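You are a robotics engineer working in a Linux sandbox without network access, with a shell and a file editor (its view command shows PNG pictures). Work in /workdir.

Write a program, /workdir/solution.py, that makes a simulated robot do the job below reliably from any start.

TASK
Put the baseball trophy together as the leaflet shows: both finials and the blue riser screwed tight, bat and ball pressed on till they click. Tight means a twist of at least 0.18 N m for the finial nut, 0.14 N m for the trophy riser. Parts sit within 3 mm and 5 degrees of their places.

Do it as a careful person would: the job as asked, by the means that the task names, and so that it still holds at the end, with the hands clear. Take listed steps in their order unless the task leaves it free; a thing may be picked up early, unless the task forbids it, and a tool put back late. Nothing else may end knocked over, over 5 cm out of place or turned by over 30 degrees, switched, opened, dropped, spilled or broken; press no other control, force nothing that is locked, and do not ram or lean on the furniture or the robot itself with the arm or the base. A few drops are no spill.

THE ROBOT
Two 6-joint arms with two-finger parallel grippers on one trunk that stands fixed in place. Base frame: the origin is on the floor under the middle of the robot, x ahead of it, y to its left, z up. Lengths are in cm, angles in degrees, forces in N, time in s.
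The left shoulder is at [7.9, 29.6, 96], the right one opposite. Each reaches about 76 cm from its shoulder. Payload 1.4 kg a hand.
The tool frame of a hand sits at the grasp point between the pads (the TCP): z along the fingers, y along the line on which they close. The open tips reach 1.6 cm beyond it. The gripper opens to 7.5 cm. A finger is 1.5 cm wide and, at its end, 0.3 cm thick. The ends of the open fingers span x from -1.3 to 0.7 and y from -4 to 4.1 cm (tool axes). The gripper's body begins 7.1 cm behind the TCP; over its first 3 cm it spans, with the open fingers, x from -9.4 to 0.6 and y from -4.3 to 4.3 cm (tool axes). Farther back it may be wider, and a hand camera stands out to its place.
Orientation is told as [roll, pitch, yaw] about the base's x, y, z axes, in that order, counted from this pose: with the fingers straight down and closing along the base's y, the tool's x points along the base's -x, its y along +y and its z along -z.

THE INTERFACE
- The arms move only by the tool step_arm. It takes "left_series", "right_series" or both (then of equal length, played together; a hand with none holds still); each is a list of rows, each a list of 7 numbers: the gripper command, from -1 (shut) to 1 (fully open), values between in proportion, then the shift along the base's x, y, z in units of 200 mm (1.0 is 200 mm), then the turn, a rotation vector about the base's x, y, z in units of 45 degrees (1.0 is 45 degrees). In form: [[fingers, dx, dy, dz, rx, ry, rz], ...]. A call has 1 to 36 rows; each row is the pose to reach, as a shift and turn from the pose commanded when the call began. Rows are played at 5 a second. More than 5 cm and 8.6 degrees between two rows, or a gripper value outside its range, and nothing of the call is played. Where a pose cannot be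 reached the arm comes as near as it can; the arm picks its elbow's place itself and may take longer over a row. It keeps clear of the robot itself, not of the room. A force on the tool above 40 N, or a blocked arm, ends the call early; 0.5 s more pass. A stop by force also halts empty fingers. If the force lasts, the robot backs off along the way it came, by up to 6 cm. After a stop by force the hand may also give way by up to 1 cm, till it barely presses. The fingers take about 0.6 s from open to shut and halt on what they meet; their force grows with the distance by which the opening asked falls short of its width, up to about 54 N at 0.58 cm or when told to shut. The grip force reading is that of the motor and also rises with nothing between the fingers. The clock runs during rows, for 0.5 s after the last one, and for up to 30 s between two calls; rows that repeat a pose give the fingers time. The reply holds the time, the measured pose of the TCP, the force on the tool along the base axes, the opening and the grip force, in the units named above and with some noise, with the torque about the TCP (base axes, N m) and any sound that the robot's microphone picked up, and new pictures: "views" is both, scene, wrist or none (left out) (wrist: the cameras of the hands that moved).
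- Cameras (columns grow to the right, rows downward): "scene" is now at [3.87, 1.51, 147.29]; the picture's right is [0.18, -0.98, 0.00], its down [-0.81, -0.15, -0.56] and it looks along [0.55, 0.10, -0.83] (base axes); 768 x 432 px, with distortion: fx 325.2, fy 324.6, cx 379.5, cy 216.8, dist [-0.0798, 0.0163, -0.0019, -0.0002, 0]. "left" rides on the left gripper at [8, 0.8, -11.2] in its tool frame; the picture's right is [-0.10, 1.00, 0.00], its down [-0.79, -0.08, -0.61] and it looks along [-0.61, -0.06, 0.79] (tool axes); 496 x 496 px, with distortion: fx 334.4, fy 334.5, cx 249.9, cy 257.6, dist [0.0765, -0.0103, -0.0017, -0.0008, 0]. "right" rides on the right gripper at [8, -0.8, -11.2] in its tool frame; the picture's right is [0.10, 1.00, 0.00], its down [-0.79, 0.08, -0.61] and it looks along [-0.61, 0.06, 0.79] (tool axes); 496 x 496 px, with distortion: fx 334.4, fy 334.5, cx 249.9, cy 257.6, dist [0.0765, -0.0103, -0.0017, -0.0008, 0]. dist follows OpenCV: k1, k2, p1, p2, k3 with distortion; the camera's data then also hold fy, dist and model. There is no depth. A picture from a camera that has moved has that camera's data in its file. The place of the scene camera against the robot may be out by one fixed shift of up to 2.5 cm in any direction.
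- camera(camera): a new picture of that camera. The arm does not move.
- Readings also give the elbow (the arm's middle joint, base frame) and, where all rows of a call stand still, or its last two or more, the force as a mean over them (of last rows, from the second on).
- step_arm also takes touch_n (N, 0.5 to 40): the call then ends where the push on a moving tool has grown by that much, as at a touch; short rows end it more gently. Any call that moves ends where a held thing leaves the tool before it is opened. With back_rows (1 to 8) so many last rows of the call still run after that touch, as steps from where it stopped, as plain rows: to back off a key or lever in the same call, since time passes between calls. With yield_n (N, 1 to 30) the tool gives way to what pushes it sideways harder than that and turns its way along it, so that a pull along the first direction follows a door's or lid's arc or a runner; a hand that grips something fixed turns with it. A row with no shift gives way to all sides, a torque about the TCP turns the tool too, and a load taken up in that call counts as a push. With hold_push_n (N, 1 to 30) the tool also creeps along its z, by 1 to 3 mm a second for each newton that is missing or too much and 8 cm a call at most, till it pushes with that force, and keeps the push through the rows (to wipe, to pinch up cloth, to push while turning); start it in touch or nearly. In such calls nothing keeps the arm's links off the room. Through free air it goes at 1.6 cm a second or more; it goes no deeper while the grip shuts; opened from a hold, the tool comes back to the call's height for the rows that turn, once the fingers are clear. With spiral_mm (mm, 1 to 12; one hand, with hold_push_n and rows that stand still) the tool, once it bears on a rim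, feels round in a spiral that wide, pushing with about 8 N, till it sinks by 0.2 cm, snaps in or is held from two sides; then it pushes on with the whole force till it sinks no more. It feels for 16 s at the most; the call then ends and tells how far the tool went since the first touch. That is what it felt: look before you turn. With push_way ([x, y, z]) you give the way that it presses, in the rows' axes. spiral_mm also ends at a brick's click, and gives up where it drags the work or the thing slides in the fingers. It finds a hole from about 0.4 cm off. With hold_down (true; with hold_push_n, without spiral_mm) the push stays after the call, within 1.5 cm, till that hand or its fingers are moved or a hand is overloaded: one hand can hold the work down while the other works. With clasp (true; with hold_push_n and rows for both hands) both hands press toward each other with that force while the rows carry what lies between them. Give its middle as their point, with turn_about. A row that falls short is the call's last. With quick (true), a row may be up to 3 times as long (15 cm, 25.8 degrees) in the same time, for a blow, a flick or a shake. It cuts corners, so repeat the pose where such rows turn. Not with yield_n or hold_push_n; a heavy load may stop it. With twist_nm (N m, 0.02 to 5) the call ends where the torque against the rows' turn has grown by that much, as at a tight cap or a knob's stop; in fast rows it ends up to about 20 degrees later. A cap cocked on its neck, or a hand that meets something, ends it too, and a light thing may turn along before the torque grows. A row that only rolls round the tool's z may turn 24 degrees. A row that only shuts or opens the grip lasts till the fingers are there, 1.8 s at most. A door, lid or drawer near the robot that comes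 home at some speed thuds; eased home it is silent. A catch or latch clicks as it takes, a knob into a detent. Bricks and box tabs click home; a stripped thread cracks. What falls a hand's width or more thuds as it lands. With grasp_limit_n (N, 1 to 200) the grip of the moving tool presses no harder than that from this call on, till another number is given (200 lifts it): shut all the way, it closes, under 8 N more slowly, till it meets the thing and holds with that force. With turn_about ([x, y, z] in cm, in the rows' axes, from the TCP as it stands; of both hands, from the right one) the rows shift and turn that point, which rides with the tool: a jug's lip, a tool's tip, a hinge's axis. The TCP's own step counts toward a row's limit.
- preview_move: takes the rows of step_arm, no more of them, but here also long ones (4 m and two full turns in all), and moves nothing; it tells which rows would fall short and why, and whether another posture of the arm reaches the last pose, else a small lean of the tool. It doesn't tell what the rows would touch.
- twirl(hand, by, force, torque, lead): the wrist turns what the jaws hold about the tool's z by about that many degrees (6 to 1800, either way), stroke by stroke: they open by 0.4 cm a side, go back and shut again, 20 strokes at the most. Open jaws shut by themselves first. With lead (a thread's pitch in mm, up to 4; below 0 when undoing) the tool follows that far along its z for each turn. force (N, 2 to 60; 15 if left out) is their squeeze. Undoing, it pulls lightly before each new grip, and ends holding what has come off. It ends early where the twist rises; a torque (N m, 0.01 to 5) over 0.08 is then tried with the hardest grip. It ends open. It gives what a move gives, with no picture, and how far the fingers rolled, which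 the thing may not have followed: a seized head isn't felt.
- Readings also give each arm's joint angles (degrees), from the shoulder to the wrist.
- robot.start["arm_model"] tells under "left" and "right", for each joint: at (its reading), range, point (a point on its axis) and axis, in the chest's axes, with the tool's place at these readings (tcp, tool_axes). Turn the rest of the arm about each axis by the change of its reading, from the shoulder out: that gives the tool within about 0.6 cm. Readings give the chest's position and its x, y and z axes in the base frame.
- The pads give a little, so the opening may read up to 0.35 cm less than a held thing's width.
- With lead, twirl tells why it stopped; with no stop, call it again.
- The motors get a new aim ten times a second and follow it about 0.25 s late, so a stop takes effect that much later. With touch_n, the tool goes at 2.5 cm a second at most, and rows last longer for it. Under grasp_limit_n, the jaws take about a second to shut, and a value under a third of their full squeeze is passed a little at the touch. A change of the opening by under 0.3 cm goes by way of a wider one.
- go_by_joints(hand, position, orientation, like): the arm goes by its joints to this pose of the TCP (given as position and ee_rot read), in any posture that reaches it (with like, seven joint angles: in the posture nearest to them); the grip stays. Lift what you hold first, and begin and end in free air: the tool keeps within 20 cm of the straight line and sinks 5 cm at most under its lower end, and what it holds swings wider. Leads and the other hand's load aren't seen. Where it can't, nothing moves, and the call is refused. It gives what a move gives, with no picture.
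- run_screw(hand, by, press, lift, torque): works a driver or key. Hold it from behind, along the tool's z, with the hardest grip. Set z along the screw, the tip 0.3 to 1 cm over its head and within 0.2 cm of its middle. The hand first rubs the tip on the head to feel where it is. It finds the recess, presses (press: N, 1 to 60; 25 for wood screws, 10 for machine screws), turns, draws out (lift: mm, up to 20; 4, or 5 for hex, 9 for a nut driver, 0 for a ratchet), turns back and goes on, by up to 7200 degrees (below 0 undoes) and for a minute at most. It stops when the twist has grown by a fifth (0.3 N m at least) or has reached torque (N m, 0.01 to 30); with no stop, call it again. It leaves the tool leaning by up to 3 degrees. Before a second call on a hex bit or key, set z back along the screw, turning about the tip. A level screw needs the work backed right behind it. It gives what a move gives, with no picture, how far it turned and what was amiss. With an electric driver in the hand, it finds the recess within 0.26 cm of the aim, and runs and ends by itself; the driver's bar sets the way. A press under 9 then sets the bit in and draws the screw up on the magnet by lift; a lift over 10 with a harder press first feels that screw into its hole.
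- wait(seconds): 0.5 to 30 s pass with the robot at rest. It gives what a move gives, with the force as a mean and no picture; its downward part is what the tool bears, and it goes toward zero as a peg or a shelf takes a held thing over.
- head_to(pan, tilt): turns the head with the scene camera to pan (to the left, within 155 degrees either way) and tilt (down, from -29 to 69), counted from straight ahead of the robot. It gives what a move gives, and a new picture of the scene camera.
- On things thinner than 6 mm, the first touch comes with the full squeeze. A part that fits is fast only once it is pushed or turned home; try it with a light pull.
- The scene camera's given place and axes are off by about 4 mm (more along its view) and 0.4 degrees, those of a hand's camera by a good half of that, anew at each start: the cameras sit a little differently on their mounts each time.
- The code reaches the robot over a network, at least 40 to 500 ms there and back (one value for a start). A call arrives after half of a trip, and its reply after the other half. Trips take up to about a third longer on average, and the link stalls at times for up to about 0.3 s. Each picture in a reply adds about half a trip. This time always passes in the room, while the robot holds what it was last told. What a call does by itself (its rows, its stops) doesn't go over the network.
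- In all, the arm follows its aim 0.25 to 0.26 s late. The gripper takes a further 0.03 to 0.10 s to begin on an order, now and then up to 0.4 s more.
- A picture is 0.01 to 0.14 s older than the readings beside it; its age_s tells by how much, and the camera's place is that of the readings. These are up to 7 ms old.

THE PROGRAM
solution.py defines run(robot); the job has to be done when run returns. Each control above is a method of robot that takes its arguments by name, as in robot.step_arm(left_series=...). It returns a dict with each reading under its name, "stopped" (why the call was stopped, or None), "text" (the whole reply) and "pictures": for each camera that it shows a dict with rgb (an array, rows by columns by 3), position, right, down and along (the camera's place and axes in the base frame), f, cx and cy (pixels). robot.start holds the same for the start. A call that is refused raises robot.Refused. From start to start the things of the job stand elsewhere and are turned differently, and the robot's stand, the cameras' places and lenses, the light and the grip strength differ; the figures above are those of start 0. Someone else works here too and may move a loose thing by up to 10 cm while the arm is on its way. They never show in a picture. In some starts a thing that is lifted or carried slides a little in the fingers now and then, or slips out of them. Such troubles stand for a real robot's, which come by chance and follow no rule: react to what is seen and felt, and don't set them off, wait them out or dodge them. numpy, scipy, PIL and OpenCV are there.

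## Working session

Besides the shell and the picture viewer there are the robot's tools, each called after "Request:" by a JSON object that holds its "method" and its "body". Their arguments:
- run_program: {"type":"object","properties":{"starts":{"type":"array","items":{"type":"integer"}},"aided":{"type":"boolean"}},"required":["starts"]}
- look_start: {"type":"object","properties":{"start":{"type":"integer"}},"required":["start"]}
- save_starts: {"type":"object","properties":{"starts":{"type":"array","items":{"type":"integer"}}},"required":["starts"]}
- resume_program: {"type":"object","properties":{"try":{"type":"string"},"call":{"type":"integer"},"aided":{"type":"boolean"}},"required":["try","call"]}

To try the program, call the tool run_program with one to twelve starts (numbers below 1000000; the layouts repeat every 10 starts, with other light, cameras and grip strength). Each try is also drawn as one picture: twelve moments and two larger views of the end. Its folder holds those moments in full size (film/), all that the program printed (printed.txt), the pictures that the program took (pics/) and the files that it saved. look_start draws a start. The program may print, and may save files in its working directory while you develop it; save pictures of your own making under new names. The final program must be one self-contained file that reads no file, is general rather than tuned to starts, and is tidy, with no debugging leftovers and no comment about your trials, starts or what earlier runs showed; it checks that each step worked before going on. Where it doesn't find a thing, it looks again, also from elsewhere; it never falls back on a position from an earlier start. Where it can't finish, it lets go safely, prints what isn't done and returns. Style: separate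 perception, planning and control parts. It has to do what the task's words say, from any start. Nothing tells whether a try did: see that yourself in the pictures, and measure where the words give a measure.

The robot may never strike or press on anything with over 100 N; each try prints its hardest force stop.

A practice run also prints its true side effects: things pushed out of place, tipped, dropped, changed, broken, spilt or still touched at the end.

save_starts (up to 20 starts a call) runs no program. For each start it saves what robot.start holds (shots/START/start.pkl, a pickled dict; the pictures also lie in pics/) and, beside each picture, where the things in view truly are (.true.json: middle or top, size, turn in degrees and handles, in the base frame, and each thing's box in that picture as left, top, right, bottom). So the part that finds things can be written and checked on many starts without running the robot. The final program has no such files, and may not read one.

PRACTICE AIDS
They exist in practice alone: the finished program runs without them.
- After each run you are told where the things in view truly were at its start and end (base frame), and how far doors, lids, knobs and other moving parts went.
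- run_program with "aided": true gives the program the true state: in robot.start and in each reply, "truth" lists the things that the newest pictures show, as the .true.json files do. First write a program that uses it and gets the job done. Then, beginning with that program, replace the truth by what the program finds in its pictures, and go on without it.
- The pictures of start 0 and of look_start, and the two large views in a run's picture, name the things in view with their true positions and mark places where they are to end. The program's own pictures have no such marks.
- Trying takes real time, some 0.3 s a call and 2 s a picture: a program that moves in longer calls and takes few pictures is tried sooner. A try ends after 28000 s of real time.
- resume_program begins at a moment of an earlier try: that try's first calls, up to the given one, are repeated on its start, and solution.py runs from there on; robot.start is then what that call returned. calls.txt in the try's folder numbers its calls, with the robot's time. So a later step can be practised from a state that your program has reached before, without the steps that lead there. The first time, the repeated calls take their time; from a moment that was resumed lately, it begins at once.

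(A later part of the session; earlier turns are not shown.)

```bash
cd /workdir; wc -l src/*.py; ls; ls tools; cat src/a_geometry.py
```

```text
   384 src/a_geometry.py
   303 src/b_perception.py
   518 src/c_survey.py
   373 src/d_planning.py
   152 src/e_control.py
   356 src/f_hand.py
   189 src/g_job.py
  2275 total
old
pics
runs
shots
solution.py
src
start0
tools
view
bias.py
build.py
calib.py
calls.py
crop.py
dev.py
exlib.py
fake.py
kin.py
lead.py
mont.py
ov.py
parked
phys.py
plot.py
prof.py
refit.py
strip.py
sv.py
t1.py
t10.py
t11.py
t12.py
t13.py
t14.py
t15.py
t16.py
t17.py
t2.py
t3.py
t4.py
t5.py
t6.py
t7.py
t8.py
t9.py
ti.py
trace.py
z2.py
zoom.py
"""Puts the baseball trophy together with two soft arms and three cameras.

Parts of this file: geometry, perception, planning, control, and the job itself.
Lengths are in cm, angles in degrees, forces in N; poses are 4 x 4 matrices.
"""
import contextlib
import itertools
import re
from collections import namedtuple

import cv2
import numpy as np
from scipy import ndimage
from scipy.linalg import block_diag
from scipy.spatial import ConvexHull, cKDTree
from scipy.spatial.transform import Rotation

# ======================================================================================
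# Geometry: poses, the arms' kinematics, the shapes of the parts and of the hands
# ======================================================================================

UP = np.array([0.0, 0.0, 1.0])
FINGERS_DOWN = np.diag([-1.0, 1.0, -1.0])
SIDES = {"left": 1, "right": -1}


def unit(v):
    v = np.asarray(v, float)
    return v / np.maximum(np.linalg.norm(v, axis=-1, keepdims=True), 1e-9)


def turn(vector):
    """The rotation matrix of a rotation vector in degrees."""
    return Rotation.from_rotvec(np.asarray(vector, float), degrees=True).as_matrix()


def turn_of(matrix):
    return Rotation.from_matrix(matrix[:3, :3]).as_rotvec(degrees=True)


def turn_between(a, b):
    """The shortest rotation that takes direction a to direction b."""
    axis = np.cross(unit(a), unit(b))
    return turn(unit(axis) * angle_between(a, b))


def angle_between(a, b):
    return float(np.degrees(np.arccos(np.clip(unit(a) @ unit(b), -1, 1))))


def pose(position=(0, 0, 0), rotation=None):
    result = np.eye(4)
    result[:3, 3] = position
    if rotation is not None:
        result[:3, :3] = rotation
    return result


def inverse(p):
    return pose(-p[:3, :3].T @ p[:3, 3], p[:3, :3].T)


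def apply(p, points):
    return np.asarray(points, float) @ p[:3, :3].T + p[:3, 3]


def shifted(p, shift):
    return pose(p[:3, 3] + shift, p[:3, :3])


def nudged(p, step):
    """The pose shifted by step[:3] and turned about its own origin by step[3:]."""
    return pose(p[:3, 3] + step[:3], turn(step[3:]) @ p[:3, :3])


def difference(a, b):
    """The step that nudges pose b into pose a."""
    return np.r_[a[:3, 3] - b[:3, 3], turn_of(a[:3, :3] @ b[:3, :3].T)]


def flat_pose(position, yaw):
    return pose(position, turn(UP * yaw))


def heading(v):
    return float(np.degrees(np.arctan2(v[1], v[0])))


def direction(yaw):
    return np.array([np.cos(np.radians(yaw)), np.sin(np.radians(yaw)), 0.0])


def wrapped(angle, period=360.0):
    return (angle + period / 2) % period - period / 2


def hand_rotation(yaw, lean):
    """Fingers down, leaning forward by lean, with the camera looking toward yaw."""
    return turn(UP * yaw) @ turn([0, -lean, 0]) @ FINGERS_DOWN


class Kinematics:
    """One arm: yaw, shoulder, elbow, wrist pitch, wrist yaw, roll."""

    UPPER, FORE, FORE_RISE, WRIST, HAND, HAND_OFFSET, SHOULDER = 26.4, 24.5, 6.0, 7.4, 16.63, 4.4, 2.0
    LOW = np.array([-148.0, -88, 2, -88, 2, -118])
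    HIGH = np.array([173.0, 118, 175, 88, 178, 118])
    STRETCHED = 14.0

    def __init__(self, side):
        self.sign = SIDES[side]
        self.root = np.array([6.0, 30.0 * self.sign, 96.0])

    def links(self, q):
        """Elbow, wrist pitch point, wrist yaw point and the tool's pose."""
        yaw, shoulder, elbow, pitch, side, roll = np.radians(q)
        out = np.array([np.cos(yaw), -self.sign * np.sin(yaw), 0])
        across = np.array([-out[1], out[0], 0])

        def along(angle):
            return out * np.sin(angle) + UP * np.cos(angle)

        fore, hand = shoulder + elbow, shoulder + elbow + pitch
        at_elbow = self.root + self.SHOULDER * out + self.UPPER * along(shoulder)
        at_pitch = at_elbow + self.FORE * along(fore) + self.FORE_RISE * along(fore - np.pi / 2)
        at_yaw = at_pitch + self.WRIST * along(hand)
        z = along(hand) * np.sin(side) - across * self.sign * np.cos(side)
        x0 = along(hand + np.pi / 2)
        x = x0 * np.cos(roll) - self.sign * np.cross(z, x0) * np.sin(roll)
        tool = pose(at_yaw + self.HAND * z + self.HAND_OFFSET * x, np.array([x, np.cross(z, x), z]).T)
        return at_elbow, at_pitch, at_yaw, tool

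    def forward(self, q):
        return self.links(q)[3]

    def joints(self, tool):
        """Joint angles for a pose of the tool, or None where it is too far."""
        x, z = tool[:3, 0], tool[:3, 2]
        at_yaw = tool[:3, 3] - self.HAND * z - self.HAND_OFFSET * x - self.root
        yaw = np.arctan2(at_yaw[1], at_yaw[0])
        out = np.array([np.cos(yaw), np.sin(yaw), 0])
        across = np.array([-out[1], out[0], 0])
        hand = np.arctan2(z @ out, z[2]) % (2 * np.pi)
        reach = at_yaw @ out - self.SHOULDER - self.WRIST * np.sin(hand)
        rise = at_yaw[2] - self.WRIST * np.cos(hand)
        fore = np.hypot(self.FORE, self.FORE_RISE)
        cosine = (reach ** 2 + rise ** 2 - self.UPPER ** 2 - fore ** 2) / (2 * self.UPPER * fore)
        if abs(cosine) > 1:
            return None
        bend = np.arccos(cosine)
        shoulder = np.arctan2(reach, rise) - np.arctan2(fore * np.sin(bend), self.UPPER + fore * cosine)
        elbow = bend + np.arctan2(self.FORE_RISE, self.FORE)
        x0 = out * np.cos(hand) - UP * np.sin(hand)
        roll = np.arctan2(x0 @ np.cross(x, z), x0 @ x)
        side = np.pi / 2 + self.sign * np.arcsin(np.clip(z @ across, -1, 1))
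        return np.degrees([-self.sign * yaw, shoulder, elbow, hand - shoulder - elbow, side, -self.sign * roll])

    def margin(self, tool, offsets=0.0, bend=0.0):
        """Degrees left to the nearest end of a joint, with the elbow kept bent; below zero the pose can't be reached."""
        q = self.joints(tool)
        if q is None:
            return -90.0
        q = q - offsets
        return float(min((q - self.LOW).min(), (self.HIGH - q).min(), (q[2] - self.STRETCHED - bend) / 2.5))

    def jacobian(self, q):
        """cm and degrees of the tool for a degree of each joint."""
        here = self.forward(q)
        return np.array([difference(self.forward(q + step), here) for step in np.eye(6) * 0.01]).T * 100

    def bearing(self, point):
        return heading(np.asarray(point) - self.root)

    def distance(self, points):
        return np.linalg.norm((np.asarray(points) - self.root)[..., :2], axis=-1)


KINEMATICS = {side: Kinematics(side) for side in SIDES}


def edge_set(points, tangents, outward, material, outline, weight):
    """Samples on edges. outline tells that what lies outward is background."""
    n = len(points)
    return dict(point=points, tangent=np.broadcast_to(tangents, (n, 3)), outward=np.broadcast_to(outward, (n, 3)),
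                material=np.full(n, material), outline=np.broadcast_to(outline, n), weight=np.full(n, float(weight)))


def joined(sets):
    return {key: np.concatenate([s[key] for s in sets]) for key in sets[0]}


def chosen(samples, keep):
    return {key: value[keep] for key, value in samples.items()}


GOLD, RED, BLUE, WHITE, DARK, STEEL, HOLE = range(7)


class Lathe:
    """A turned solid. Its profile lists (radius, height, material of the band above)."""

    def __init__(self, profile, at=(0, 0), faceted=False, trust=1.0, creases=()):
        self.r, self.z = (np.array([p[i] for p in profile], float) for i in (0, 1))
        self.material = [p[2] for p in profile]
        self.at = np.array([at[0], at[1], 0.0])
        self.faceted, self.trust, self.creases = faceted, trust, creases
        self.normals = unit(np.c_[np.diff(self.z), -np.diff(self.r)])

    def edges(self, eye, spacing):
        eye = eye - self.at
        rho, azimuth = max(np.hypot(eye[0], eye[1]), 1e-6), np.arctan2(eye[1], eye[0])
        sets = []
        for i, (nr, nz) in enumerate(self.normals):
            if abs(nr) < 0.2:
                continue
            cosine = (nr * self.r[i] + nz * (self.z[i] - eye[2])) / (nr * rho)
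            if abs(cosine) >= 1:
                continue
            dr, dz = self.r[i + 1] - self.r[i], self.z[i + 1] - self.z[i]
            count = max(1, int(np.hypot(dr, dz) / spacing))
            share = (np.arange(count)[:, None] + 0.5) / count
            for angle in azimuth + np.arccos(cosine) * np.array([1, -1]):
                out = np.array([np.cos(angle), np.sin(angle), 0])
                points = self.at + (self.r[i] + dr * share) * out + (self.z[i] + dz * share) * UP
                sets.append(edge_set(points, dr * out + dz * UP, nr * out + nz * UP, self.material[i], True,
                                     self.trust * (0.3 if self.faceted and i == 1 else 1)))
        for i in range(1, len(self.normals)):
            (r0, z0), (r1, z1) = below, above = self.normals[i - 1], self.normals[i]
            count = max(8, int(2 * np.pi * self.r[i] / spacing))
            angles = azimuth + (np.arange(count) + 0.5) * 2 * np.pi / count
            out = np.c_[np.cos(angles), np.sin(angles), np.zeros(count)]
            radial, rise = out @ eye - self.r[i], eye[2] - self.z[i]
            faces_below, faces_above = r0 * radial + z0 * rise > 0, r1 * radial + z1 * rise > 0
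            convex = r0 * z1 - z0 * r1 > 0
            outline = (faces_below != faces_above) & convex
            crease = faces_below & faces_above & (self.material[i - 1] != self.material[i] or i in self.creases)
            keep = outline | crease
            if keep.any():
                out, mean = out[keep], below + above
                material = self.material[i] if faces_above[keep].mean() > 0.5 else self.material[i - 1]
                sets.append(edge_set(self.at + self.r[i] * out + self.z[i] * UP, np.cross(UP, out),
                                     mean[0] * out + mean[1] * UP, material, outline[keep],
                                     self.trust * (0.3 if self.faceted and i <= 2 else 1)))
        return sets

    def hides(self, eye, points):
        ray, eye = points - eye, eye - self.at
        flat = np.maximum((ray[:, :2] ** 2).sum(1), 1e-9)
        nearest = -(ray[:, :2] @ eye[:2]) / flat
        gap = self.r.max() ** 2 - ((eye[:2] + nearest[:, None] * ray[:, :2]) ** 2).sum(1)
        half = np.sqrt(np.maximum(gap, 0) / flat)
        rise = np.where(abs(ray[:, 2]) < 1e-9, 1e-9, ray[:, 2])
        ends = np.sort([(self.z[0] - eye[2]) / rise, (self.z[-1] - eye[2]) / rise], axis=0)
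        first = np.maximum(np.maximum(nearest - half, ends[0]), 0)
        last = np.minimum(np.minimum(nearest + half, ends[1]), 1)
        share = first[:, None] + (last - first)[:, None] * (np.arange(14) + 0.5) / 14
        inside = eye + share[..., None] * ray[:, None]
        radius = np.interp(inside[..., 2], self.z + np.arange(len(self.z)) * 1e-6, self.r)
        deep = np.hypot(inside[..., 0], inside[..., 1]) < radius - 0.03
        return (gap > 0) & (last - first > 0.004) & deep.any(1)

    def pieces(self):
        """Convex pieces as point sets, with their materials."""
        angles = np.arange(16) * np.pi / 8
        ring = np.c_[np.cos(angles), np.sin(angles), np.zeros(16)]
        return [(np.vstack([self.at + self.r[k] * ring + self.z[k] * UP for k in (i, i + 1)]), self.material[i])
                for i in range(len(self.normals)) if self.z[i + 1] > self.z[i]]

    def clearance(self, points):
        """The distance to the solid, with whatever lies under an overhang counted as part of it."""
        local = points - self.at
        beside = np.maximum(np.hypot(local[:, :1], local[:, 1:2]) - self.r, 0)
        beyond = np.maximum(np.maximum(local[:, 2:] - self.z, self.z[0] - local[:, 2:]), 0)
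        return np.hypot(beside, beyond).min(1)


class Block:
    """A box that begins foot above its frame's origin, with round holes in its top."""

    def __init__(self, size, material, foot=0.0, holes=(), rounding=0.0):
        self.half = np.array(size, float) / 2
        self.middle = UP * (foot + self.half[2])
        self.material, self.holes, self.rounding = material, holes, rounding

    def edges(self, eye, spacing):
        sets, axes, local, core = [], np.eye(3), eye - self.middle, self.half - self.rounding
        for along, a, b in ((0, 1, 2), (1, 0, 2), (2, 0, 1)):
            count = max(2, int(2 * self.half[along] / spacing))
            run = ((np.arange(count)[:, None] + 0.5) / count * 2 - 1) * (core[along] - 0.1) * axes[along]
            for sa, sb in itertools.product((1, -1), repeat=2):
                facing = int(sa * local[a] > self.half[a]) + int(sb * local[b] > self.half[b])
                if facing:
                    corner = sa * core[a] * axes[a] + sb * core[b] * axes[b]
                    out = unit(sa * axes[a] + sb * axes[b])
                    if facing == 1:
                        side = unit(np.cross(axes[along], local - corner))
                        out = side * np.sign(side @ out)
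                    sets.append(edge_set(self.middle + corner + run + self.rounding * out, axes[along], out,
                                         self.material, facing == 1, 0.35 if facing == 2 or (b, sb) == (2, -1) else 1))
        angles = np.arange(12) * np.pi / 6
        out = np.c_[np.cos(angles), np.sin(angles), np.zeros(12)]
        for x, radius in self.holes if local[2] > self.half[2] else ():
            sets.append(edge_set(self.middle + [x, 0, self.half[2]] + radius * out, np.cross(UP, out), out, HOLE, False, 1.0))
        return sets

    def hides(self, eye, points):
        ray = points - eye
        ray = np.where(abs(ray) < 1e-9, 1e-9, ray)
        core = self.half - 0.03 - 0.3 * self.rounding
        ends = np.sort([(self.middle + s * core - eye) / ray for s in (1, -1)], axis=0)
        return np.maximum(ends[0].max(1), 0) < np.minimum(ends[1].min(1), 1)

    def pieces(self):
        return [(self.middle + self.half * np.array(list(itertools.product((1, -1), repeat=3))), self.material)]

    def clearance(self, points):
        return np.linalg.norm(np.maximum(abs(points - self.middle) - self.half, 0), axis=1)


def turned(material, *profile, **options):
    """A Lathe of one material, shut at both ends."""
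    points = [(0, profile[0][1]), *profile, (0, profile[-1][1])]
    return Lathe([(r, z, material) for r, z in points], **options)


def peg(foot, height):
    return turned(STEEL, (0.28, foot), (0.28, foot + height - 0.1), (0.18, foot + height), trust=0.5)


BASE_HEIGHT, ROD_X, ROD_TOP, PEG_HEIGHT = 3.2, 5.8, 13.9, 0.8
COLUMN_HEIGHT, SLAB_HEIGHT, STUD_HEIGHT, RISER_HEIGHT = 8.0, 1.4, 1.2, 3.56
BALL_RADIUS, BALL_MIDDLE = 2.4, 3.4

SHAPES = {
    "base": [Block((18, 8.5, BASE_HEIGHT - 0.2), DARK, foot=0.2, rounding=0.15), peg(BASE_HEIGHT, PEG_HEIGHT),
             *[turned(STEEL, (0.26, BASE_HEIGHT), (0.26, ROD_TOP - 1.5), (0.29, ROD_TOP - 1.45), (0.29, ROD_TOP - 0.15),
                      (0.17, ROD_TOP), at=(x, 0)) for x in (ROD_X, -ROD_X)]],
    "bat": [turned(GOLD, (1.38, 0), (1.4, 1.03), (0.47, 1.27), (0.57, 1.47), (0.31, 1.75), (0.32, 3.2), (0.67, 5.23),
                   (0.7, 6.9), (0.4, 7.22), creases=(2, 9))],
    "column": [Lathe([(0, 0, GOLD), (1.7, 0, GOLD), (1.7, 0.55, GOLD), (1.58, 0.55, RED), (1.58, 7.45, GOLD),
                      (1.7, 7.45, GOLD), (1.7, COLUMN_HEIGHT, GOLD), (0.365, COLUMN_HEIGHT, HOLE),
                      (0, COLUMN_HEIGHT, HOLE)])],
    "slab": [Block((16, 5.2, SLAB_HEIGHT), WHITE, holes=((ROD_X, 0.4), (-ROD_X, 0.4)), rounding=0.02),
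             peg(SLAB_HEIGHT, STUD_HEIGHT)],
    "finial": [turned(GOLD, (1.25, 0), (1.285, 1.61), (0.615, 1.72), (0.88, 2.405), (0.63, 2.94), (0.14, 3.46),
                      faceted=True, creases=(2,))],
    "riser": [turned(BLUE, (1.75, 0), (1.77, 1.49), (1.03, 2.06), (1.0, 2.88), (1.49, 3.48), (1.49, RISER_HEIGHT),
                     faceted=True, creases=(2, 6)),
              peg(RISER_HEIGHT, PEG_HEIGHT)],
    "ball": [turned(GOLD, (1.39, 0), (1.39, 1.4), *[(BALL_RADIUS * np.cos(a), BALL_MIDDLE + BALL_RADIUS * np.sin(a))
                                                    for a in np.radians(np.arange(-54, 90, 9))])],
}

FINGER = np.array([[0.5, 0, 1.6], [-1.1, 0, 1.7], [-2.5, 0, 0], [-5.8, 0, -4.3], [-5.8, 0, -7.1], [0.7, 0, -7.1],
                   [0.5, 0.3, 1.6], [-1.1, 0.3, 1.7], [0.7, 0.95, -1.0], [0.7, 2.5, -5.4], [0.7, 2.5, -7.1],
                   [-5.8, 2.5, -5.4], [-5.8, 2.5, -7.1]])
PALM = np.array(list(itertools.product((0.7, -9.4), (-4.4, 4.4), (-6.3, -10.5))))
CAMERA = np.array([[x, y, z] for x, z in ((9.7, -9.8), (6.3, -12.5), (11.1, -11.7), (7.7, -14.3)) for y in (-3, 3)])
CAMERA_STALK = np.array(list(itertools.product((0.7, 7.0), (-1.0, 1.0), (-9.5, -13.0))))
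WRIST = np.array(list(itertools.product((-0.3, -8.5), (-4.0, 4.0), (-10.5, -26.0))))


def finger_corners(opening):
    return [(FINGER + [0, opening / 2, 0]) * [1, s, 1] for s in (1, -1)]


def skin(corners, spacing):
    """Points that cover the surface of a convex piece."""
    points = []
    for triangle in corners[ConvexHull(corners).simplices]:
        n = 1 + int(np.linalg.norm(triangle - np.roll(triangle, 1, 0), axis=1).max() / spacing)
        points.append(np.array([(i, j, n - i - j) for i in range(n + 1) for j in range(n + 1 - i)]) / n @ triangle)
    points = np.vstack([corners, *points])
    thinned = np.unique(np.round(points / spacing), axis=0, return_index=True)[1]
    return points[np.union1d(thinned, np.arange(len(corners)))]


FINGER_SKIN = skin(FINGER, 1.1)
WRIST_SKIN = np.vstack([skin(PALM, 1.8), skin(CAMERA, 1.8), skin(CAMERA_STALK, 1.8), skin(WRIST, 3.0)])


def hand_points(opening):
    finger = FINGER_SKIN + [0, opening / 2, 0]
    return np.vstack([finger, finger * [1, -1, 1], WRIST_SKIN])
```

```bash
cd /workdir; cat src/b_perception.py
```

```text
# ======================================================================================
# Perception: pictures, and fitting the shapes of the parts to their edges
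# ======================================================================================

def ramp(value, low, high):
    return np.clip((value - low) / (high - low), 0, 1)


def disc(radius):
    return cv2.getStructuringElement(cv2.MORPH_ELLIPSE, (2 * int(radius) + 1,) * 2)


def sample(image, pixels):
    """Bilinear samples of an image at pixels (rows of an array, columns, x and y)."""
    pixels = pixels.astype(np.float32)
    return cv2.remap(image, pixels[..., 0], pixels[..., 1], cv2.INTER_LINEAR, borderMode=cv2.BORDER_REPLICATE)


class View:
    """A picture with its camera. tool and opening are those of the hand that carries it."""

    def __init__(self, picture, tool=None, opening=None):
        axes = np.array([picture["right"], picture["down"], picture["along"]], float).T
        self.pose = pose(picture["position"], Rotation.from_matrix(axes).as_matrix())
        self.focal = np.array([picture["f"], picture.get("fy", picture["f"])])
        self.centre = np.array([picture["cx"], picture["cy"]])
        self.distortion = np.array(picture.get("dist", np.zeros(5)), float)
        self.rgb = np.asarray(picture["rgb"], np.float32)
        self.size = np.array(self.rgb.shape[1::-1])
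        self.mount = None if tool is None else inverse(tool) @ self.pose
        self.opening = opening
        self.hand = self._hand_mask()
        self.likeness = self._likeness()

    def tool(self):
        return self.pose @ inverse(self.mount)

    def project(self, points):
        local = (points - self.pose[:3, 3]) @ self.pose[:3, :3]
        flat = np.clip(local[..., :2] / np.maximum(local[..., 2:], 0.2), -1.6, 1.6)
        x, y = flat[..., 0], flat[..., 1]
        k1, k2, p1, p2, k3 = self.distortion
        r2 = np.minimum(x * x + y * y, 2.4)
        gain = 1 + r2 * (k1 + r2 * (k2 + r2 * k3))
        bent = np.stack([x * gain + 2 * p1 * x * y + p2 * (r2 + 2 * x * x),
                         y * gain + p1 * (r2 + 2 * y * y) + 2 * p2 * x * y], -1)
        return bent * self.focal + self.centre

    def rays(self, pixels):
        matrix = np.array([[self.focal[0], 0, self.centre[0]], [0, self.focal[1], self.centre[1]], [0, 0, 1]])
        flat = cv2.undistortPoints(np.asarray(pixels, float).reshape(-1, 1, 2), matrix, self.distortion)[:, 0]
        return unit(np.c_[flat, np.ones(len(flat))] @ self.pose[:3, :3].T)

    def on_plane(self, pixels, height):
        rays = self.rays(pixels)
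        return self.pose[:3, 3] + rays * ((height - self.pose[2, 3]) / np.minimum(rays[:, 2:], -1e-3))

    def shows(self, pixels, border=3):
        return ((pixels > border) & (pixels < self.size - 1 - border)).all(-1)

    def fill(self, mask, points, value=1):
        hull = cv2.convexHull(np.round(self.project(points) * 8).astype(np.int32))
        cv2.fillConvexPoly(mask, hull, value, shift=3)

    def _hand_mask(self):
        """The pixels that the camera's own hand covers."""
        mask = np.zeros(self.rgb.shape[:2], np.uint8)
        if self.mount is not None:
            for corners in (*finger_corners(self.opening), PALM):
                self.fill(mask, apply(self.tool(), corners))
        return mask

    def _likeness(self):
        """For each material, an image that is high where the picture looks like it."""
        soft = cv2.GaussianBlur(self.rgb, (0, 0), 0.7)
        log = np.log(soft + 6)
        warm, yellow = log[..., 0] - log[..., 1], log[..., 1] - log[..., 2]
        light = np.log(soft.mean(2) + 6)
        plain = (abs(warm - 0.1) < 0.2) & (abs(yellow - 0.1) < 0.25) & (light > np.log(50)) & (self.hand == 0)
        if plain.sum() > 2000:
            warm, yellow = warm - np.median(warm[plain]), yellow - np.median(yellow[plain])
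        self.warm, self.yellow, self.light = warm, yellow, light
        return {GOLD: ramp(yellow, 0.2, 0.7) * ramp(yellow - warm, -0.1, 0.25),
                RED: ramp(warm - np.maximum(yellow, 0), 0.3, 0.8),
                BLUE: ramp(-warm - yellow, 0.45, 1.0),
                WHITE: 2.0 * cv2.morphologyEx(light, cv2.MORPH_CLOSE, disc(2)) - 2 * abs(yellow),
                DARK: -1.6 * cv2.morphologyEx(light, cv2.MORPH_OPEN, disc(2)) - 2 * abs(warm + yellow + 0.2)}


class Body:
    """A part with its pose. Its origin is the middle of its underside."""

    def __init__(self, kind, where):
        self.kind, self.pose, self.solids = kind, where, SHAPES[kind]
        self._pieces = [piece for solid in self.solids for piece in solid.pieces()]
        self._corners = np.unique(np.vstack([points for points, _ in self._pieces]), axis=0)

    @property
    def position(self):
        return self.pose[:3, 3]

    @property
    def axis(self):
        return self.pose[:3, 2]

    def upright(self):
        return self.axis[2] > 0.85

    def corners(self):
        return apply(self.pose, self._corners)

    def middle(self):
        corners = self.corners()
        return (corners.min(0) + corners.max(0)) / 2

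    def edges(self, eye, spacing):
        local = apply(inverse(self.pose), eye)
        samples = joined([s for solid in self.solids for s in solid.edges(local, spacing)])
        samples["point"] = apply(self.pose, samples["point"])
        for key in ("tangent", "outward"):
            samples[key] = unit(samples[key]) @ self.pose[:3, :3].T
        return samples

    def hides(self, eye, points):
        back = inverse(self.pose)
        return np.any([solid.hides(apply(back, eye), apply(back, points)) for solid in self.solids], axis=0)

    def pieces(self):
        return [(apply(self.pose, points), material) for points, material in self._pieces]

    def clearance(self, points):
        local = apply(inverse(self.pose), points)
        return np.min([solid.clearance(local) for solid in self.solids], axis=0)


class Hull:
    """A convex piece of a hand that may hide parts from a camera."""

    def __init__(self, corners):
        self.planes = ConvexHull(corners).equations

    def hides(self, eye, points):
        slope = (points - eye) @ self.planes[:, :3].T
        share = -(self.planes[:, :3] @ eye + self.planes[:, 3]) / np.where(abs(slope) < 1e-9, 1e-9, slope)
        first = np.where(slope < 0, share, 0).max(1)
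        last = np.where(slope > 0, share, 1).min(1)
        return np.maximum(first, 0) < np.minimum(last, 0.995)


def hand_hulls(tool, opening):
    return [Hull(apply(tool, corners)) for corners in (*finger_corners(opening), PALM)]


def seen_edges(view, body, screens, pixel_spacing=3.5):
    """The samples of a body's edges that the view shows, with their pixels and normals."""
    eye = view.pose[:3, 3]
    spacing = pixel_spacing * max(np.linalg.norm(body.position + body.pose[:3, 2] * 2 - eye), 8) / view.focal[0]
    samples = body.edges(eye, spacing)
    point = samples["point"]
    pixel = view.project(point)
    samples = chosen(dict(samples, pixel=pixel), view.shows(pixel) & ((point - eye) @ view.pose[:3, 2] > 2))
    probe = samples["point"] + 0.04 * samples["outward"] + 0.05 * unit(eye - samples["point"])
    hidden = np.zeros(len(probe), bool)
    for screen in screens:
        hidden |= screen.hides(eye, probe)
    samples = chosen(samples, ~hidden)
    point, pixel = samples["point"], samples["pixel"]
    along = unit(view.project(point + 0.01 * samples["tangent"]) - pixel)
    normal = np.c_[along[:, 1], -along[:, 0]]
    outward = ((view.project(point + 0.01 * samples["outward"]) - pixel) * normal).sum(1)
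    samples["normal"] = normal * np.where(outward < 0, -1, 1)[:, None]
    return samples


def edge_candidates(view, samples, reach, keep=4):
    """Offsets along the normals where the picture has an edge, and how well each suits its sample."""
    offsets = np.arange(-reach - 3, reach + 3.01, 0.5)
    normal, pixel = samples["normal"], samples["pixel"]
    line = pixel[:, None] + offsets[:, None] * normal[:, None]
    along = np.c_[-normal[:, 1], normal[:, 0]][:, None]
    colours = sum(sample(view.rgb, line + k * along) for k in (-1.2, 0, 1.2)) / 3
    slope = np.linalg.norm(ndimage.gaussian_filter1d(colours, 1.3, axis=1, order=1, mode="nearest"), axis=2) * 2
    level = ndimage.uniform_filter1d(colours.mean(2), 7, axis=1)
    suit = ramp(slope / (level + 25), 0.02, 0.17)
    for material, image in view.likeness.items():
        rows = (samples["material"] == material) & samples["outline"]
        if rows.any():
            likeness = sample(image, line[rows])
            drop = np.roll(likeness, 4, axis=1) - np.roll(likeness, -4, axis=1)
            least = 0.5 if material == WHITE else 0.12
            suit[rows] *= least + (1 - least) * ramp(drop, 0, 0.5)
    before, after = np.roll(slope, 1, axis=1), np.roll(slope, -1, axis=1)
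    suit *= (slope >= before) & (slope > after) & (abs(offsets) <= reach)
    fine = offsets + 0.25 * (before - after) / np.minimum(before - 2 * slope + after, -1e-6)
    best = np.argsort(-suit * np.exp(-0.5 * (offsets / reach) ** 2), axis=1)[:, :keep]
    return np.take_along_axis(np.clip(fine, -reach - 1, reach + 1), best, 1), np.take_along_axis(suit, best, 1)


class Unknown:
    """Poses that move together in a fit, with how far they may lie from where they began."""

    def __init__(self, members, spread, axes=None, origin=None):
        self.members = members
        self.frame = pose(members[0].pose[:3, 3] if origin is None else origin)
        self.begin = self.frame.copy()
        both = np.kron(np.eye(2), np.eye(3) if axes is None else axes)
        self.covariance = both @ np.diag(np.asarray(spread, float) ** 2) @ both.T
        self.stiffness = np.linalg.inv(self.covariance)

    def move(self, step):
        frame = nudged(self.frame, step)
        for member in self.members:
            member.pose = frame @ inverse(self.frame) @ member.pose
        self.frame = frame


def fit(views, bodies, unknowns, reaches=(12, 7, 4, 2.5, 2), screens=()):
    """Moves the unknowns (cameras and bodies) till the bodies' edges lie on those of the pictures.

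    Returns, for each view and body, the share of edge samples that the picture bears out and their number.
    """
    support = {}
    for reach in reaches:
        hulls = [hull for view in views if view.mount is not None for hull in hand_hulls(view.tool(), view.opening)]
        rows, candidates, suits, weights, spans = [], [], [], [], []
        for view, body in itertools.product(views, bodies):
            samples = seen_edges(view, body, [*bodies, *hulls, *screens])
            count = len(samples["pixel"])
            support[view, body] = (0.0, count)
            if count < 4:
                continue
            point = samples["point"]
            pull = np.stack([((view.project(point + 0.01 * axis) - samples["pixel"]) * samples["normal"]).sum(1)
                             for axis in np.eye(3)], 1) * 100
            row = np.zeros((count, 6 * len(unknowns)))
            for k, unknown in enumerate(unknowns):
                sign = (body in unknown.members) - (view in unknown.members)
                row[:, 6 * k:6 * k + 6] = sign * np.c_[pull, np.radians(np.cross(point - unknown.frame[:3, 3], pull))]
            offsets, suit = edge_candidates(view, samples, reach)
            spans.append((view, body, sum(map(len, rows)), count))
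            rows.append(row), candidates.append(offsets), suits.append(suit), weights.append(samples["weight"])
        if not rows:
            break
        rows, candidates, suits, weights = map(np.concatenate, (rows, candidates, suits, weights))
        stiffness = block_diag(*[unknown.stiffness for unknown in unknowns])
        strayed = np.concatenate([difference(unknown.frame, unknown.begin) for unknown in unknowns])
        step = np.zeros(rows.shape[1])
        for width in np.geomspace(reach * 0.6, max(reach * 0.25, 0.6), 6):
            miss = candidates - (rows @ step)[:, None]
            match = suits * np.exp(-0.5 * (miss / width) ** 2)
            share = match / (match.sum(1, keepdims=True) + 0.25)
            weight = weights * share.sum(1) / (width + 0.6) ** 2
            target = (share * candidates).sum(1) / np.maximum(share.sum(1), 1e-9)
            covariance = np.linalg.inv(rows.T @ (rows * weight[:, None]) + stiffness)
            step = covariance @ (rows.T @ (weight * target) - stiffness @ strayed)
        for k, unknown in enumerate(unknowns):
            own = slice(6 * k, 6 * k + 6)
            unknown.move(step[own])
            unknown.covariance = covariance[own, own]
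        borne = ramp((suits * (abs(candidates - (rows @ step)[:, None]) < 1.3)).max(1), 0.05, 0.4)
        for view, body, first, count in spans:
            part = slice(first, first + count)
            support[view, body] = (float(np.average(borne[part], weights=weights[part])), count)
    return support


def outline_shifts(view, bodies, screens, reach, count=3):
    """The likeliest shifts, in pixels, that lay the bodies' outlines on the picture's."""
    samples = joined([seen_edges(view, body, screens, 5.0) for body in bodies])
    steps = np.arange(-reach, reach + 0.1, 2.0)
    shifts = np.stack(np.meshgrid(steps, steps), -1).reshape(-1, 2)
    score = np.zeros(len(shifts))
    for material, image in view.likeness.items():
        rows = (samples["material"] == material) & samples["outline"]
        if rows.any():
            image = cv2.GaussianBlur(image, (0, 0), 1.5)
            pixels, normal = samples["pixel"][rows][:, None] + shifts, samples["normal"][rows][:, None]
            drop = sample(image, pixels - 3 * normal) - sample(image, pixels + 3 * normal)
            free = sample(view.hand, pixels) == 0
            score += (np.clip(drop, -0.1, 0.6) * free).sum(0)
    score = score.reshape(len(steps), -1)
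    peaks = np.flatnonzero(score == ndimage.maximum_filter(score, 5))
    return shifts[peaks[np.argsort(-score.flat[peaks])[:count]]]


def table_shifts(view, body, screens, reach, count=3):
    """The likeliest shifts along the table that lay a body's edges on edges of the picture, whatever their shade."""
    samples, middle = seen_edges(view, body, [body, *screens], 6.0), body.middle()
    steps = np.arange(-reach, reach + 0.1, 3.0)
    pixels = view.project(middle) + np.stack(np.meshgrid(steps, steps), -1).reshape(-1, 2)
    shifts = view.on_plane(pixels, middle[2]) - middle
    if len(samples["point"]) == 0:
        return shifts[:0]
    pixels = view.project(samples["point"][:, None] + shifts)
    slopes = np.stack([sample(ndimage.gaussian_filter(view.light, 2.0, order), pixels) for order in ((0, 1), (1, 0))], -1)
    across = abs((slopes * samples["normal"][:, None]).sum(-1))
    suit = ramp(across, 0.006, 0.03) * (across / (np.linalg.norm(slopes, axis=-1) + 1e-6)) ** 6
    free = view.shows(pixels) & (sample(cv2.dilate(view.hand, disc(3)), pixels) == 0)
    score = (samples["weight"] @ np.where(free, suit, 0.3)).reshape(len(steps), -1)
    peaks = np.flatnonzero(score == ndimage.maximum_filter(score, 3))
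    return shifts[peaks[np.argsort(-score.flat[peaks])[:count]]]
```

```bash
cd /workdir; sed -n 1,270p src/c_survey.py
```

```text
# ======================================================================================
# Perception: finding the table and the parts on it
# ======================================================================================

CELL = 0.5
GRID = np.stack(np.meshgrid(np.arange(12, 104, CELL), np.arange(-72, 72, CELL), [0.0], indexing="ij"), -1)[:, :, 0]
LYING = {"bat": (97, 1.52), "column": (90, 1.7), "finial": (90, 1.22), "riser": (92, 1.76), "ball": (74, 1.35)}


def opened(mask, radius):
    return cv2.morphologyEx(mask.astype(np.uint8), cv2.MORPH_OPEN, disc(radius)) > 0


def on_grid(image, points):
    """The values of a map of the table under some points."""
    cells = np.round((points[..., :2] - GRID[0, 0, :2]) / CELL).astype(int)
    return image[np.clip(cells[..., 0], 0, GRID.shape[0] - 1), np.clip(cells[..., 1], 0, GRID.shape[1] - 1)]


def within_reach(points):
    distance = np.min([np.linalg.norm((points - arm.root)[..., :2], axis=-1) for arm in KINEMATICS.values()], 0)
    return (distance < 82) & (points[..., 0] > 20) & (abs(points[..., 1]) < 66)


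def mean_over(image, mask):
    return cv2.filter2D(image, -1, (mask / mask.sum()).astype(np.float32))


def lying_pose(kind, position, yaw):
    tilt, height = LYING[kind]
    return pose(position + UP * height, turn(UP * yaw) @ turn([0, tilt, 0]))


class Survey:
    """What one picture tells of the table: which pixels look like its wood, and where parts lie on it."""

    def __init__(self, view, table):
        self.view, self.table = view, table
        pixels = view.project(GRID[50:120:2, 80:210:2] + UP * table).reshape(-1, 2)
        pixels = pixels[view.shows(pixels)].astype(int)
        pixels = pixels[view.hand[pixels[:, 1], pixels[:, 0]] == 0]
        if len(pixels) < 50:
            pixels = np.argwhere(view.hand == 0)[::50, ::-1]
        warm, yellow, light = (cv2.GaussianBlur(image - np.median(image[pixels[:, 1], pixels[:, 0]]), (0, 0), 0.8)
                               for image in (view.warm, view.yellow, view.light))
        tint = np.hypot(warm, 0.8 * yellow)
        plain = ((tint < 0.1) & (light > -0.45) & (light < 0.35)).astype(np.float32)
        light = light - cv2.blur(light * plain, (81, 81)) / (cv2.blur(plain, (81, 81)) + 0.02)
        clear = (view.hand == 0).astype(np.float32)
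        self.wood = clear * (1 - ramp(tint, 0.08, 0.16)) * (1 - ramp(abs(light), 0.2, 0.36))
        self.bright = clear * ramp(light, 0.18, 0.45) * (1 - ramp(tint, 0.2, 0.35))
        self.dark = clear * ramp(-cv2.blur(light, (3, 3)), 0.08, 0.35) * (1 - ramp(tint, 0.3, 0.45))
        self.foreign = np.maximum(ramp(tint + 0.2 * np.minimum(light, 0), 0.14, 0.26) * clear, self.bright)
        self.colours = {m: clear * cv2.morphologyEx(ramp(view.likeness[m], 0.05, 0.6), cv2.MORPH_CLOSE, disc(1))
                        for m in (GOLD, RED, BLUE)}
        glint = ramp(light, 0.2, 0.45) * cv2.dilate(self.colours[GOLD], disc(3)) * ramp(yellow, -0.25, -0.05)
        self.colours[GOLD] = np.maximum(self.colours[GOLD], clear * glint)

    def from_above(self, image, height=0.0):
        pixels = self.view.project(GRID + UP * (self.table + height))
        return sample(image.astype(np.float32), pixels) * self.view.shows(pixels, 0)

    def covered(self, bodies, margin=0):
        mask = np.zeros(self.wood.shape, np.uint8)
        for body in bodies:
            for points, _ in body.pieces():
                self.view.fill(mask, points)
        return cv2.dilate(mask, disc(margin)) > 0

    def blocks(self, kind, known=(), count=4):
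        """Guesses at the base or the slab: a patch of its shade and size with bare table round it."""
        block = SHAPES[kind][0]
        top, gap = block.middle[2] + block.half[2], 0.5 + 1.2 * block.half[2]
        unexplained = ~self.covered(known, 1)
        shade = self.from_above(np.where(unexplained, self.dark if kind == "base" else self.bright, 0.3), top)
        wood = self.from_above(np.where(unexplained, self.wood, 0.6), top)
        steps = np.arange(-28, 29) * CELL
        near = np.stack(np.meshgrid(steps, steps, [0.0], indexing="ij"), -1)[:, :, 0]
        yaws, scores = np.arange(0, 180, 7.5), []
        for yaw in yaws:
            local = near @ turn(UP * yaw)
            beyond = (abs(local) - block.half)[..., :2].max(-1)
            ring = abs(beyond - gap - 0.7) < 0.7
            halves = [mean_over(wood, ring & (side * local[..., 1] > 0)) for side in (1, -1)]
            scores.append(mean_over(shade, beyond < 0) * (np.minimum(*halves) + np.mean(halves, 0)) / 2)
        best, way, guesses = np.max(scores, 0) * within_reach(GRID), np.argmax(scores, 0), []
        for _ in range(count):
            cell = np.unravel_index(best.argmax(), best.shape)
            guesses.append((float(best[cell]), Body(kind, flat_pose(GRID[cell] + UP * self.table, yaws[way[cell]]))))
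            best[np.linalg.norm(GRID - GRID[cell], axis=-1) < 5] = 0
        return [guess for guess in guesses if guess[0] > 0.25]

    def _template(self, body):
        """A picture of the body by materials, and the pixel where it begins."""
        pixels = self.view.project(body.corners())
        corner = np.floor(pixels.min(0)).astype(int) - 4
        labels = np.zeros((np.ceil(pixels.max(0)).astype(int) + 5 - corner)[::-1] * 3, np.uint8)
        eye = self.view.pose[:3, 3]
        for points, material in sorted(body.pieces(), key=lambda piece: -np.linalg.norm(piece[0].mean(0) - eye)):
            outline = cv2.convexHull(np.round((self.view.project(points) - corner) * 3 + 1).astype(np.int32))
            cv2.fillConvexPoly(labels, outline, material + 1)
        return labels[1::3, 1::3], corner

    def _match(self, body, box, unexplained):
        """Lays the body where it suits the colours round a box best. Returns the area that it explains, and how well."""
        labels, corner = self._template(body)
        size = np.array(labels.shape[::-1])
        low = np.maximum(np.minimum(box[:2] - 8, box[:2] + box[2:] + 8 - size), 0)
        high = np.minimum(np.maximum(box[:2] + box[2:] + 8, box[:2] - 8 + size), self.view.size)
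        if (high - low < size).any():
            return 0.0, 0.0, body
        window = np.s_[low[1]:high[1], low[0]:high[0]]

        def total(image, mask):
            return cv2.matchTemplate((image[window] * unexplained[window]).astype(np.float32),
                                     mask.astype(np.float32), cv2.TM_CCORR)

        shape = (labels > 0).astype(np.uint8)
        ring = cv2.dilate(shape, disc(3)) - cv2.dilate(shape, disc(1))
        coloured = (labels > 0) & (labels <= BLUE + 1)
        alike = sum(total(self.colours[m], labels == m + 1) for m in self.colours if (labels == m + 1).any())
        free, foreign = total(np.ones_like(self.wood), coloured), total(self.foreign, ring)
        gain = 1.7 * alike - 0.7 * free - 0.2 * foreign
        at = np.unravel_index(gain.argmax(), gain.shape)
        quality = alike[at] / max(free[at], 0.6 * coloured.sum()) * (1 - foreign[at] / ring.sum())
        middle = body.middle()
        moved = self.view.on_plane([self.view.project(middle) + low + at[::-1] - corner], middle[2])[0]
        return float(gain[at]), float(quality), Body(body.kind, shifted(body.pose, moved - middle))

    def small_parts(self, known, lying=()):
        """The coloured parts that the picture shows, best first, with how well each suits. Kinds in lying may lie."""
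        unexplained = ~self.covered(known, 1)
        blobs = (np.max(list(self.colours.values()), 0) > 0.45) & unexplained
        _, _, boxes, centres = cv2.connectedComponentsWithStats(blobs.astype(np.uint8))
        found = []
        for box, centre in zip(boxes[1:], centres[1:]):
            spot = self.view.on_plane([centre], self.table + 2)[0] - UP * 2
            scale = (self.view.focal[0] / np.linalg.norm(spot - self.view.pose[:3, 3])) ** 2
            if not 1.2 < box[4] / scale < 110 or not within_reach(spot):
                continue
            shapes = [Body(kind, pose(spot)) for kind in LYING]
            shapes += [Body(kind, lying_pose(kind, spot, yaw)) for kind in lying for yaw in range(0, 360, 15)]
            for _ in range(3):
                matches = [self._match(body, box[:4], unexplained) for body in shapes]
                gain, quality, body = max(matches, key=lambda match: match[0] * (1 if match[2].upright() else 0.9))
                if gain < 0.6 * scale:
                    break
                unexplained &= ~self.covered([body], 1)
                found.append((quality, body))
        return sorted(found, key=lambda entry: -entry[0])


class Ground:
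    """Maps of the table that the first of the bodies stands on: how far each cell is from its rim, and from low
    and tall things that are none of the bodies. Tall things, such as the leaflet, are those that hide much of it."""

    LOW, TALL = 7.0, 30.0

    def __init__(self, survey, bodies):
        ours = survey.from_above(survey.covered(bodies, 2)) > 0.5
        shaded = cv2.dilate(ours.astype(np.uint8), disc(2.5 / CELL)) > 0
        foreign = (survey.from_above(survey.foreign) > 0.5) & ~ours
        slope = survey.from_above(ndimage.gaussian_gradient_magnitude(survey.view.light, 1.0))
        wood = (survey.from_above(survey.wood) > 0.5) & (slope < 0.04)
        wood = opened(wood | shaded & ~foreign, 1.5 / CELL)
        labels, _ = ndimage.label(wood)
        top = (labels == on_grid(labels, bodies[0].position)) & wood
        outline = np.zeros(top.shape, np.uint8)
        if (top & ~shaded).any():
            cv2.fillConvexPoly(outline, cv2.convexHull(cv2.findNonZero((top & ~shaded).astype(np.uint8))), 1)
        top = ~opened(~top, 0.5 / CELL) & (outline > 0)
        self.rim = ndimage.distance_transform_edt(np.pad(top, 1))[1:-1, 1:-1] * CELL
        covered = np.maximum.accumulate(opened(top, 4 / CELL), axis=0) & ~top
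        large = opened(covered, 2 / CELL) & (cv2.dilate(opened(covered, 9 / CELL).astype(np.uint8), disc(4 / CELL)) > 0)
        things = opened(covered & foreign, 0.5 / CELL) | large
        self.low, self.tall = (ndimage.distance_transform_edt(~mask) * CELL for mask in (things, large))
        self.within_tall = ndimage.distance_transform_edt(large) * CELL


class Calibration:
    """A Kalman filter for what the readings don't tell: the joints' offsets, the cameras' seats, the table's height
    and the place of the trophy's base, which every camera measures itself against."""

    OFFSETS = {"left": slice(0, 6), "right": slice(6, 12)}
    SEATS = {"left": slice(12, 18), "right": slice(18, 24), "scene": slice(24, 30)}
    TABLE, BASE = 30, slice(31, 34)

    def __init__(self, table):
        self.state = np.zeros(34)
        self.state[self.TABLE] = table
        arm, seat = [0.8, 0.8, 0.8, 2.5, 2.5, 2.5], [0.15] * 3 + [0.2] * 3
        self.covariance = np.diag(np.r_[arm, arm, seat, seat, [1.3] * 3, [0.4] * 3, 4.0, 5, 5, 20] ** 2)

    def offsets(self, side):
        return self.state[self.OFFSETS[side]]

    def table(self):
        return float(self.state[self.TABLE])

    def base(self, state=None):
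        state = self.state if state is None else state
        x, y, yaw = state[self.BASE]
        return flat_pose([x, y, state[self.TABLE]], yaw)

    def loosen_base(self, shift, yaw, where=None):
        if where is not None:
            self.state[self.BASE] = *where[:2, 3], heading(where[:, 0])
        self.covariance[self.BASE, self.BASE] += np.diag([shift, shift, yaw]) ** 2

    def loosen_arm(self, side):
        """The offsets drift a little with posture and load."""
        self.covariance[self.OFFSETS[side], self.OFFSETS[side]] += np.diag([0.04, 0.08, 0.08, 0.12, 0.12, 0.12]) ** 2

    def _camera(self, source, state):
        name, joints, given = source
        if name == "scene":
            return nudged(given, state[self.SEATS[name]])
        return KINEMATICS[name].forward(joints + state[self.OFFSETS[name]]) @ nudged(given, state[self.SEATS[name]])

    def place(self, view, name, joints=None):
        """Puts a new view's camera where it is believed to be."""
        view.source = (name, joints, view.pose if view.mount is None else view.mount)
        self.replace(view)

    def replace(self, view):
        name, _, given = view.source
        view.pose = self._camera(view.source, self.state)
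        if view.mount is not None:
            view.mount = nudged(given, self.state[self.SEATS[name]])

    def learn(self, view, camera):
        """Takes in a view whose camera, an Unknown, has been fitted to the base. An odd fit means that it has moved."""
        def miss(state):
            believed = self.base() @ inverse(self.base(state)) @ self._camera(view.source, state)
            return difference(camera.frame, believed @ inverse(view.pose) @ camera.frame)

        now = miss(self.state)
        slope = np.array([now - miss(self.state + step) for step in np.eye(len(self.state)) * 0.01]).T * 100
        noise = 6 * camera.covariance + np.diag([0.1] * 3 + [0.2] * 3) ** 2
        spread = slope @ self.covariance @ slope.T + noise
        if now @ np.linalg.solve(spread, now) > 25:
            self.loosen_base(1.0, 4.0)
            spread = slope @ self.covariance @ slope.T + noise
        gain = self.covariance @ slope.T @ np.linalg.inv(spread)
        self.state = self.state + gain @ now
        self.covariance = self.covariance - gain @ spread @ gain.T


def mean_support(support):
    return sum(share * count for share, count in support.values()) / max(1, sum(count for _, count in support.values()))


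class Trouble(Exception):
    """A step did not work out; the job takes stock and tries again."""


class World:
    """What is believed of the table: the trophy as far as it is built, the loose parts and all else."""

    def __init__(self, calibration):
        self.calibration = calibration
        self.base = None
        self.mounted = []
        self.loose = []
        self.phantoms = []
        self.ground = None
        self.eye = None
```

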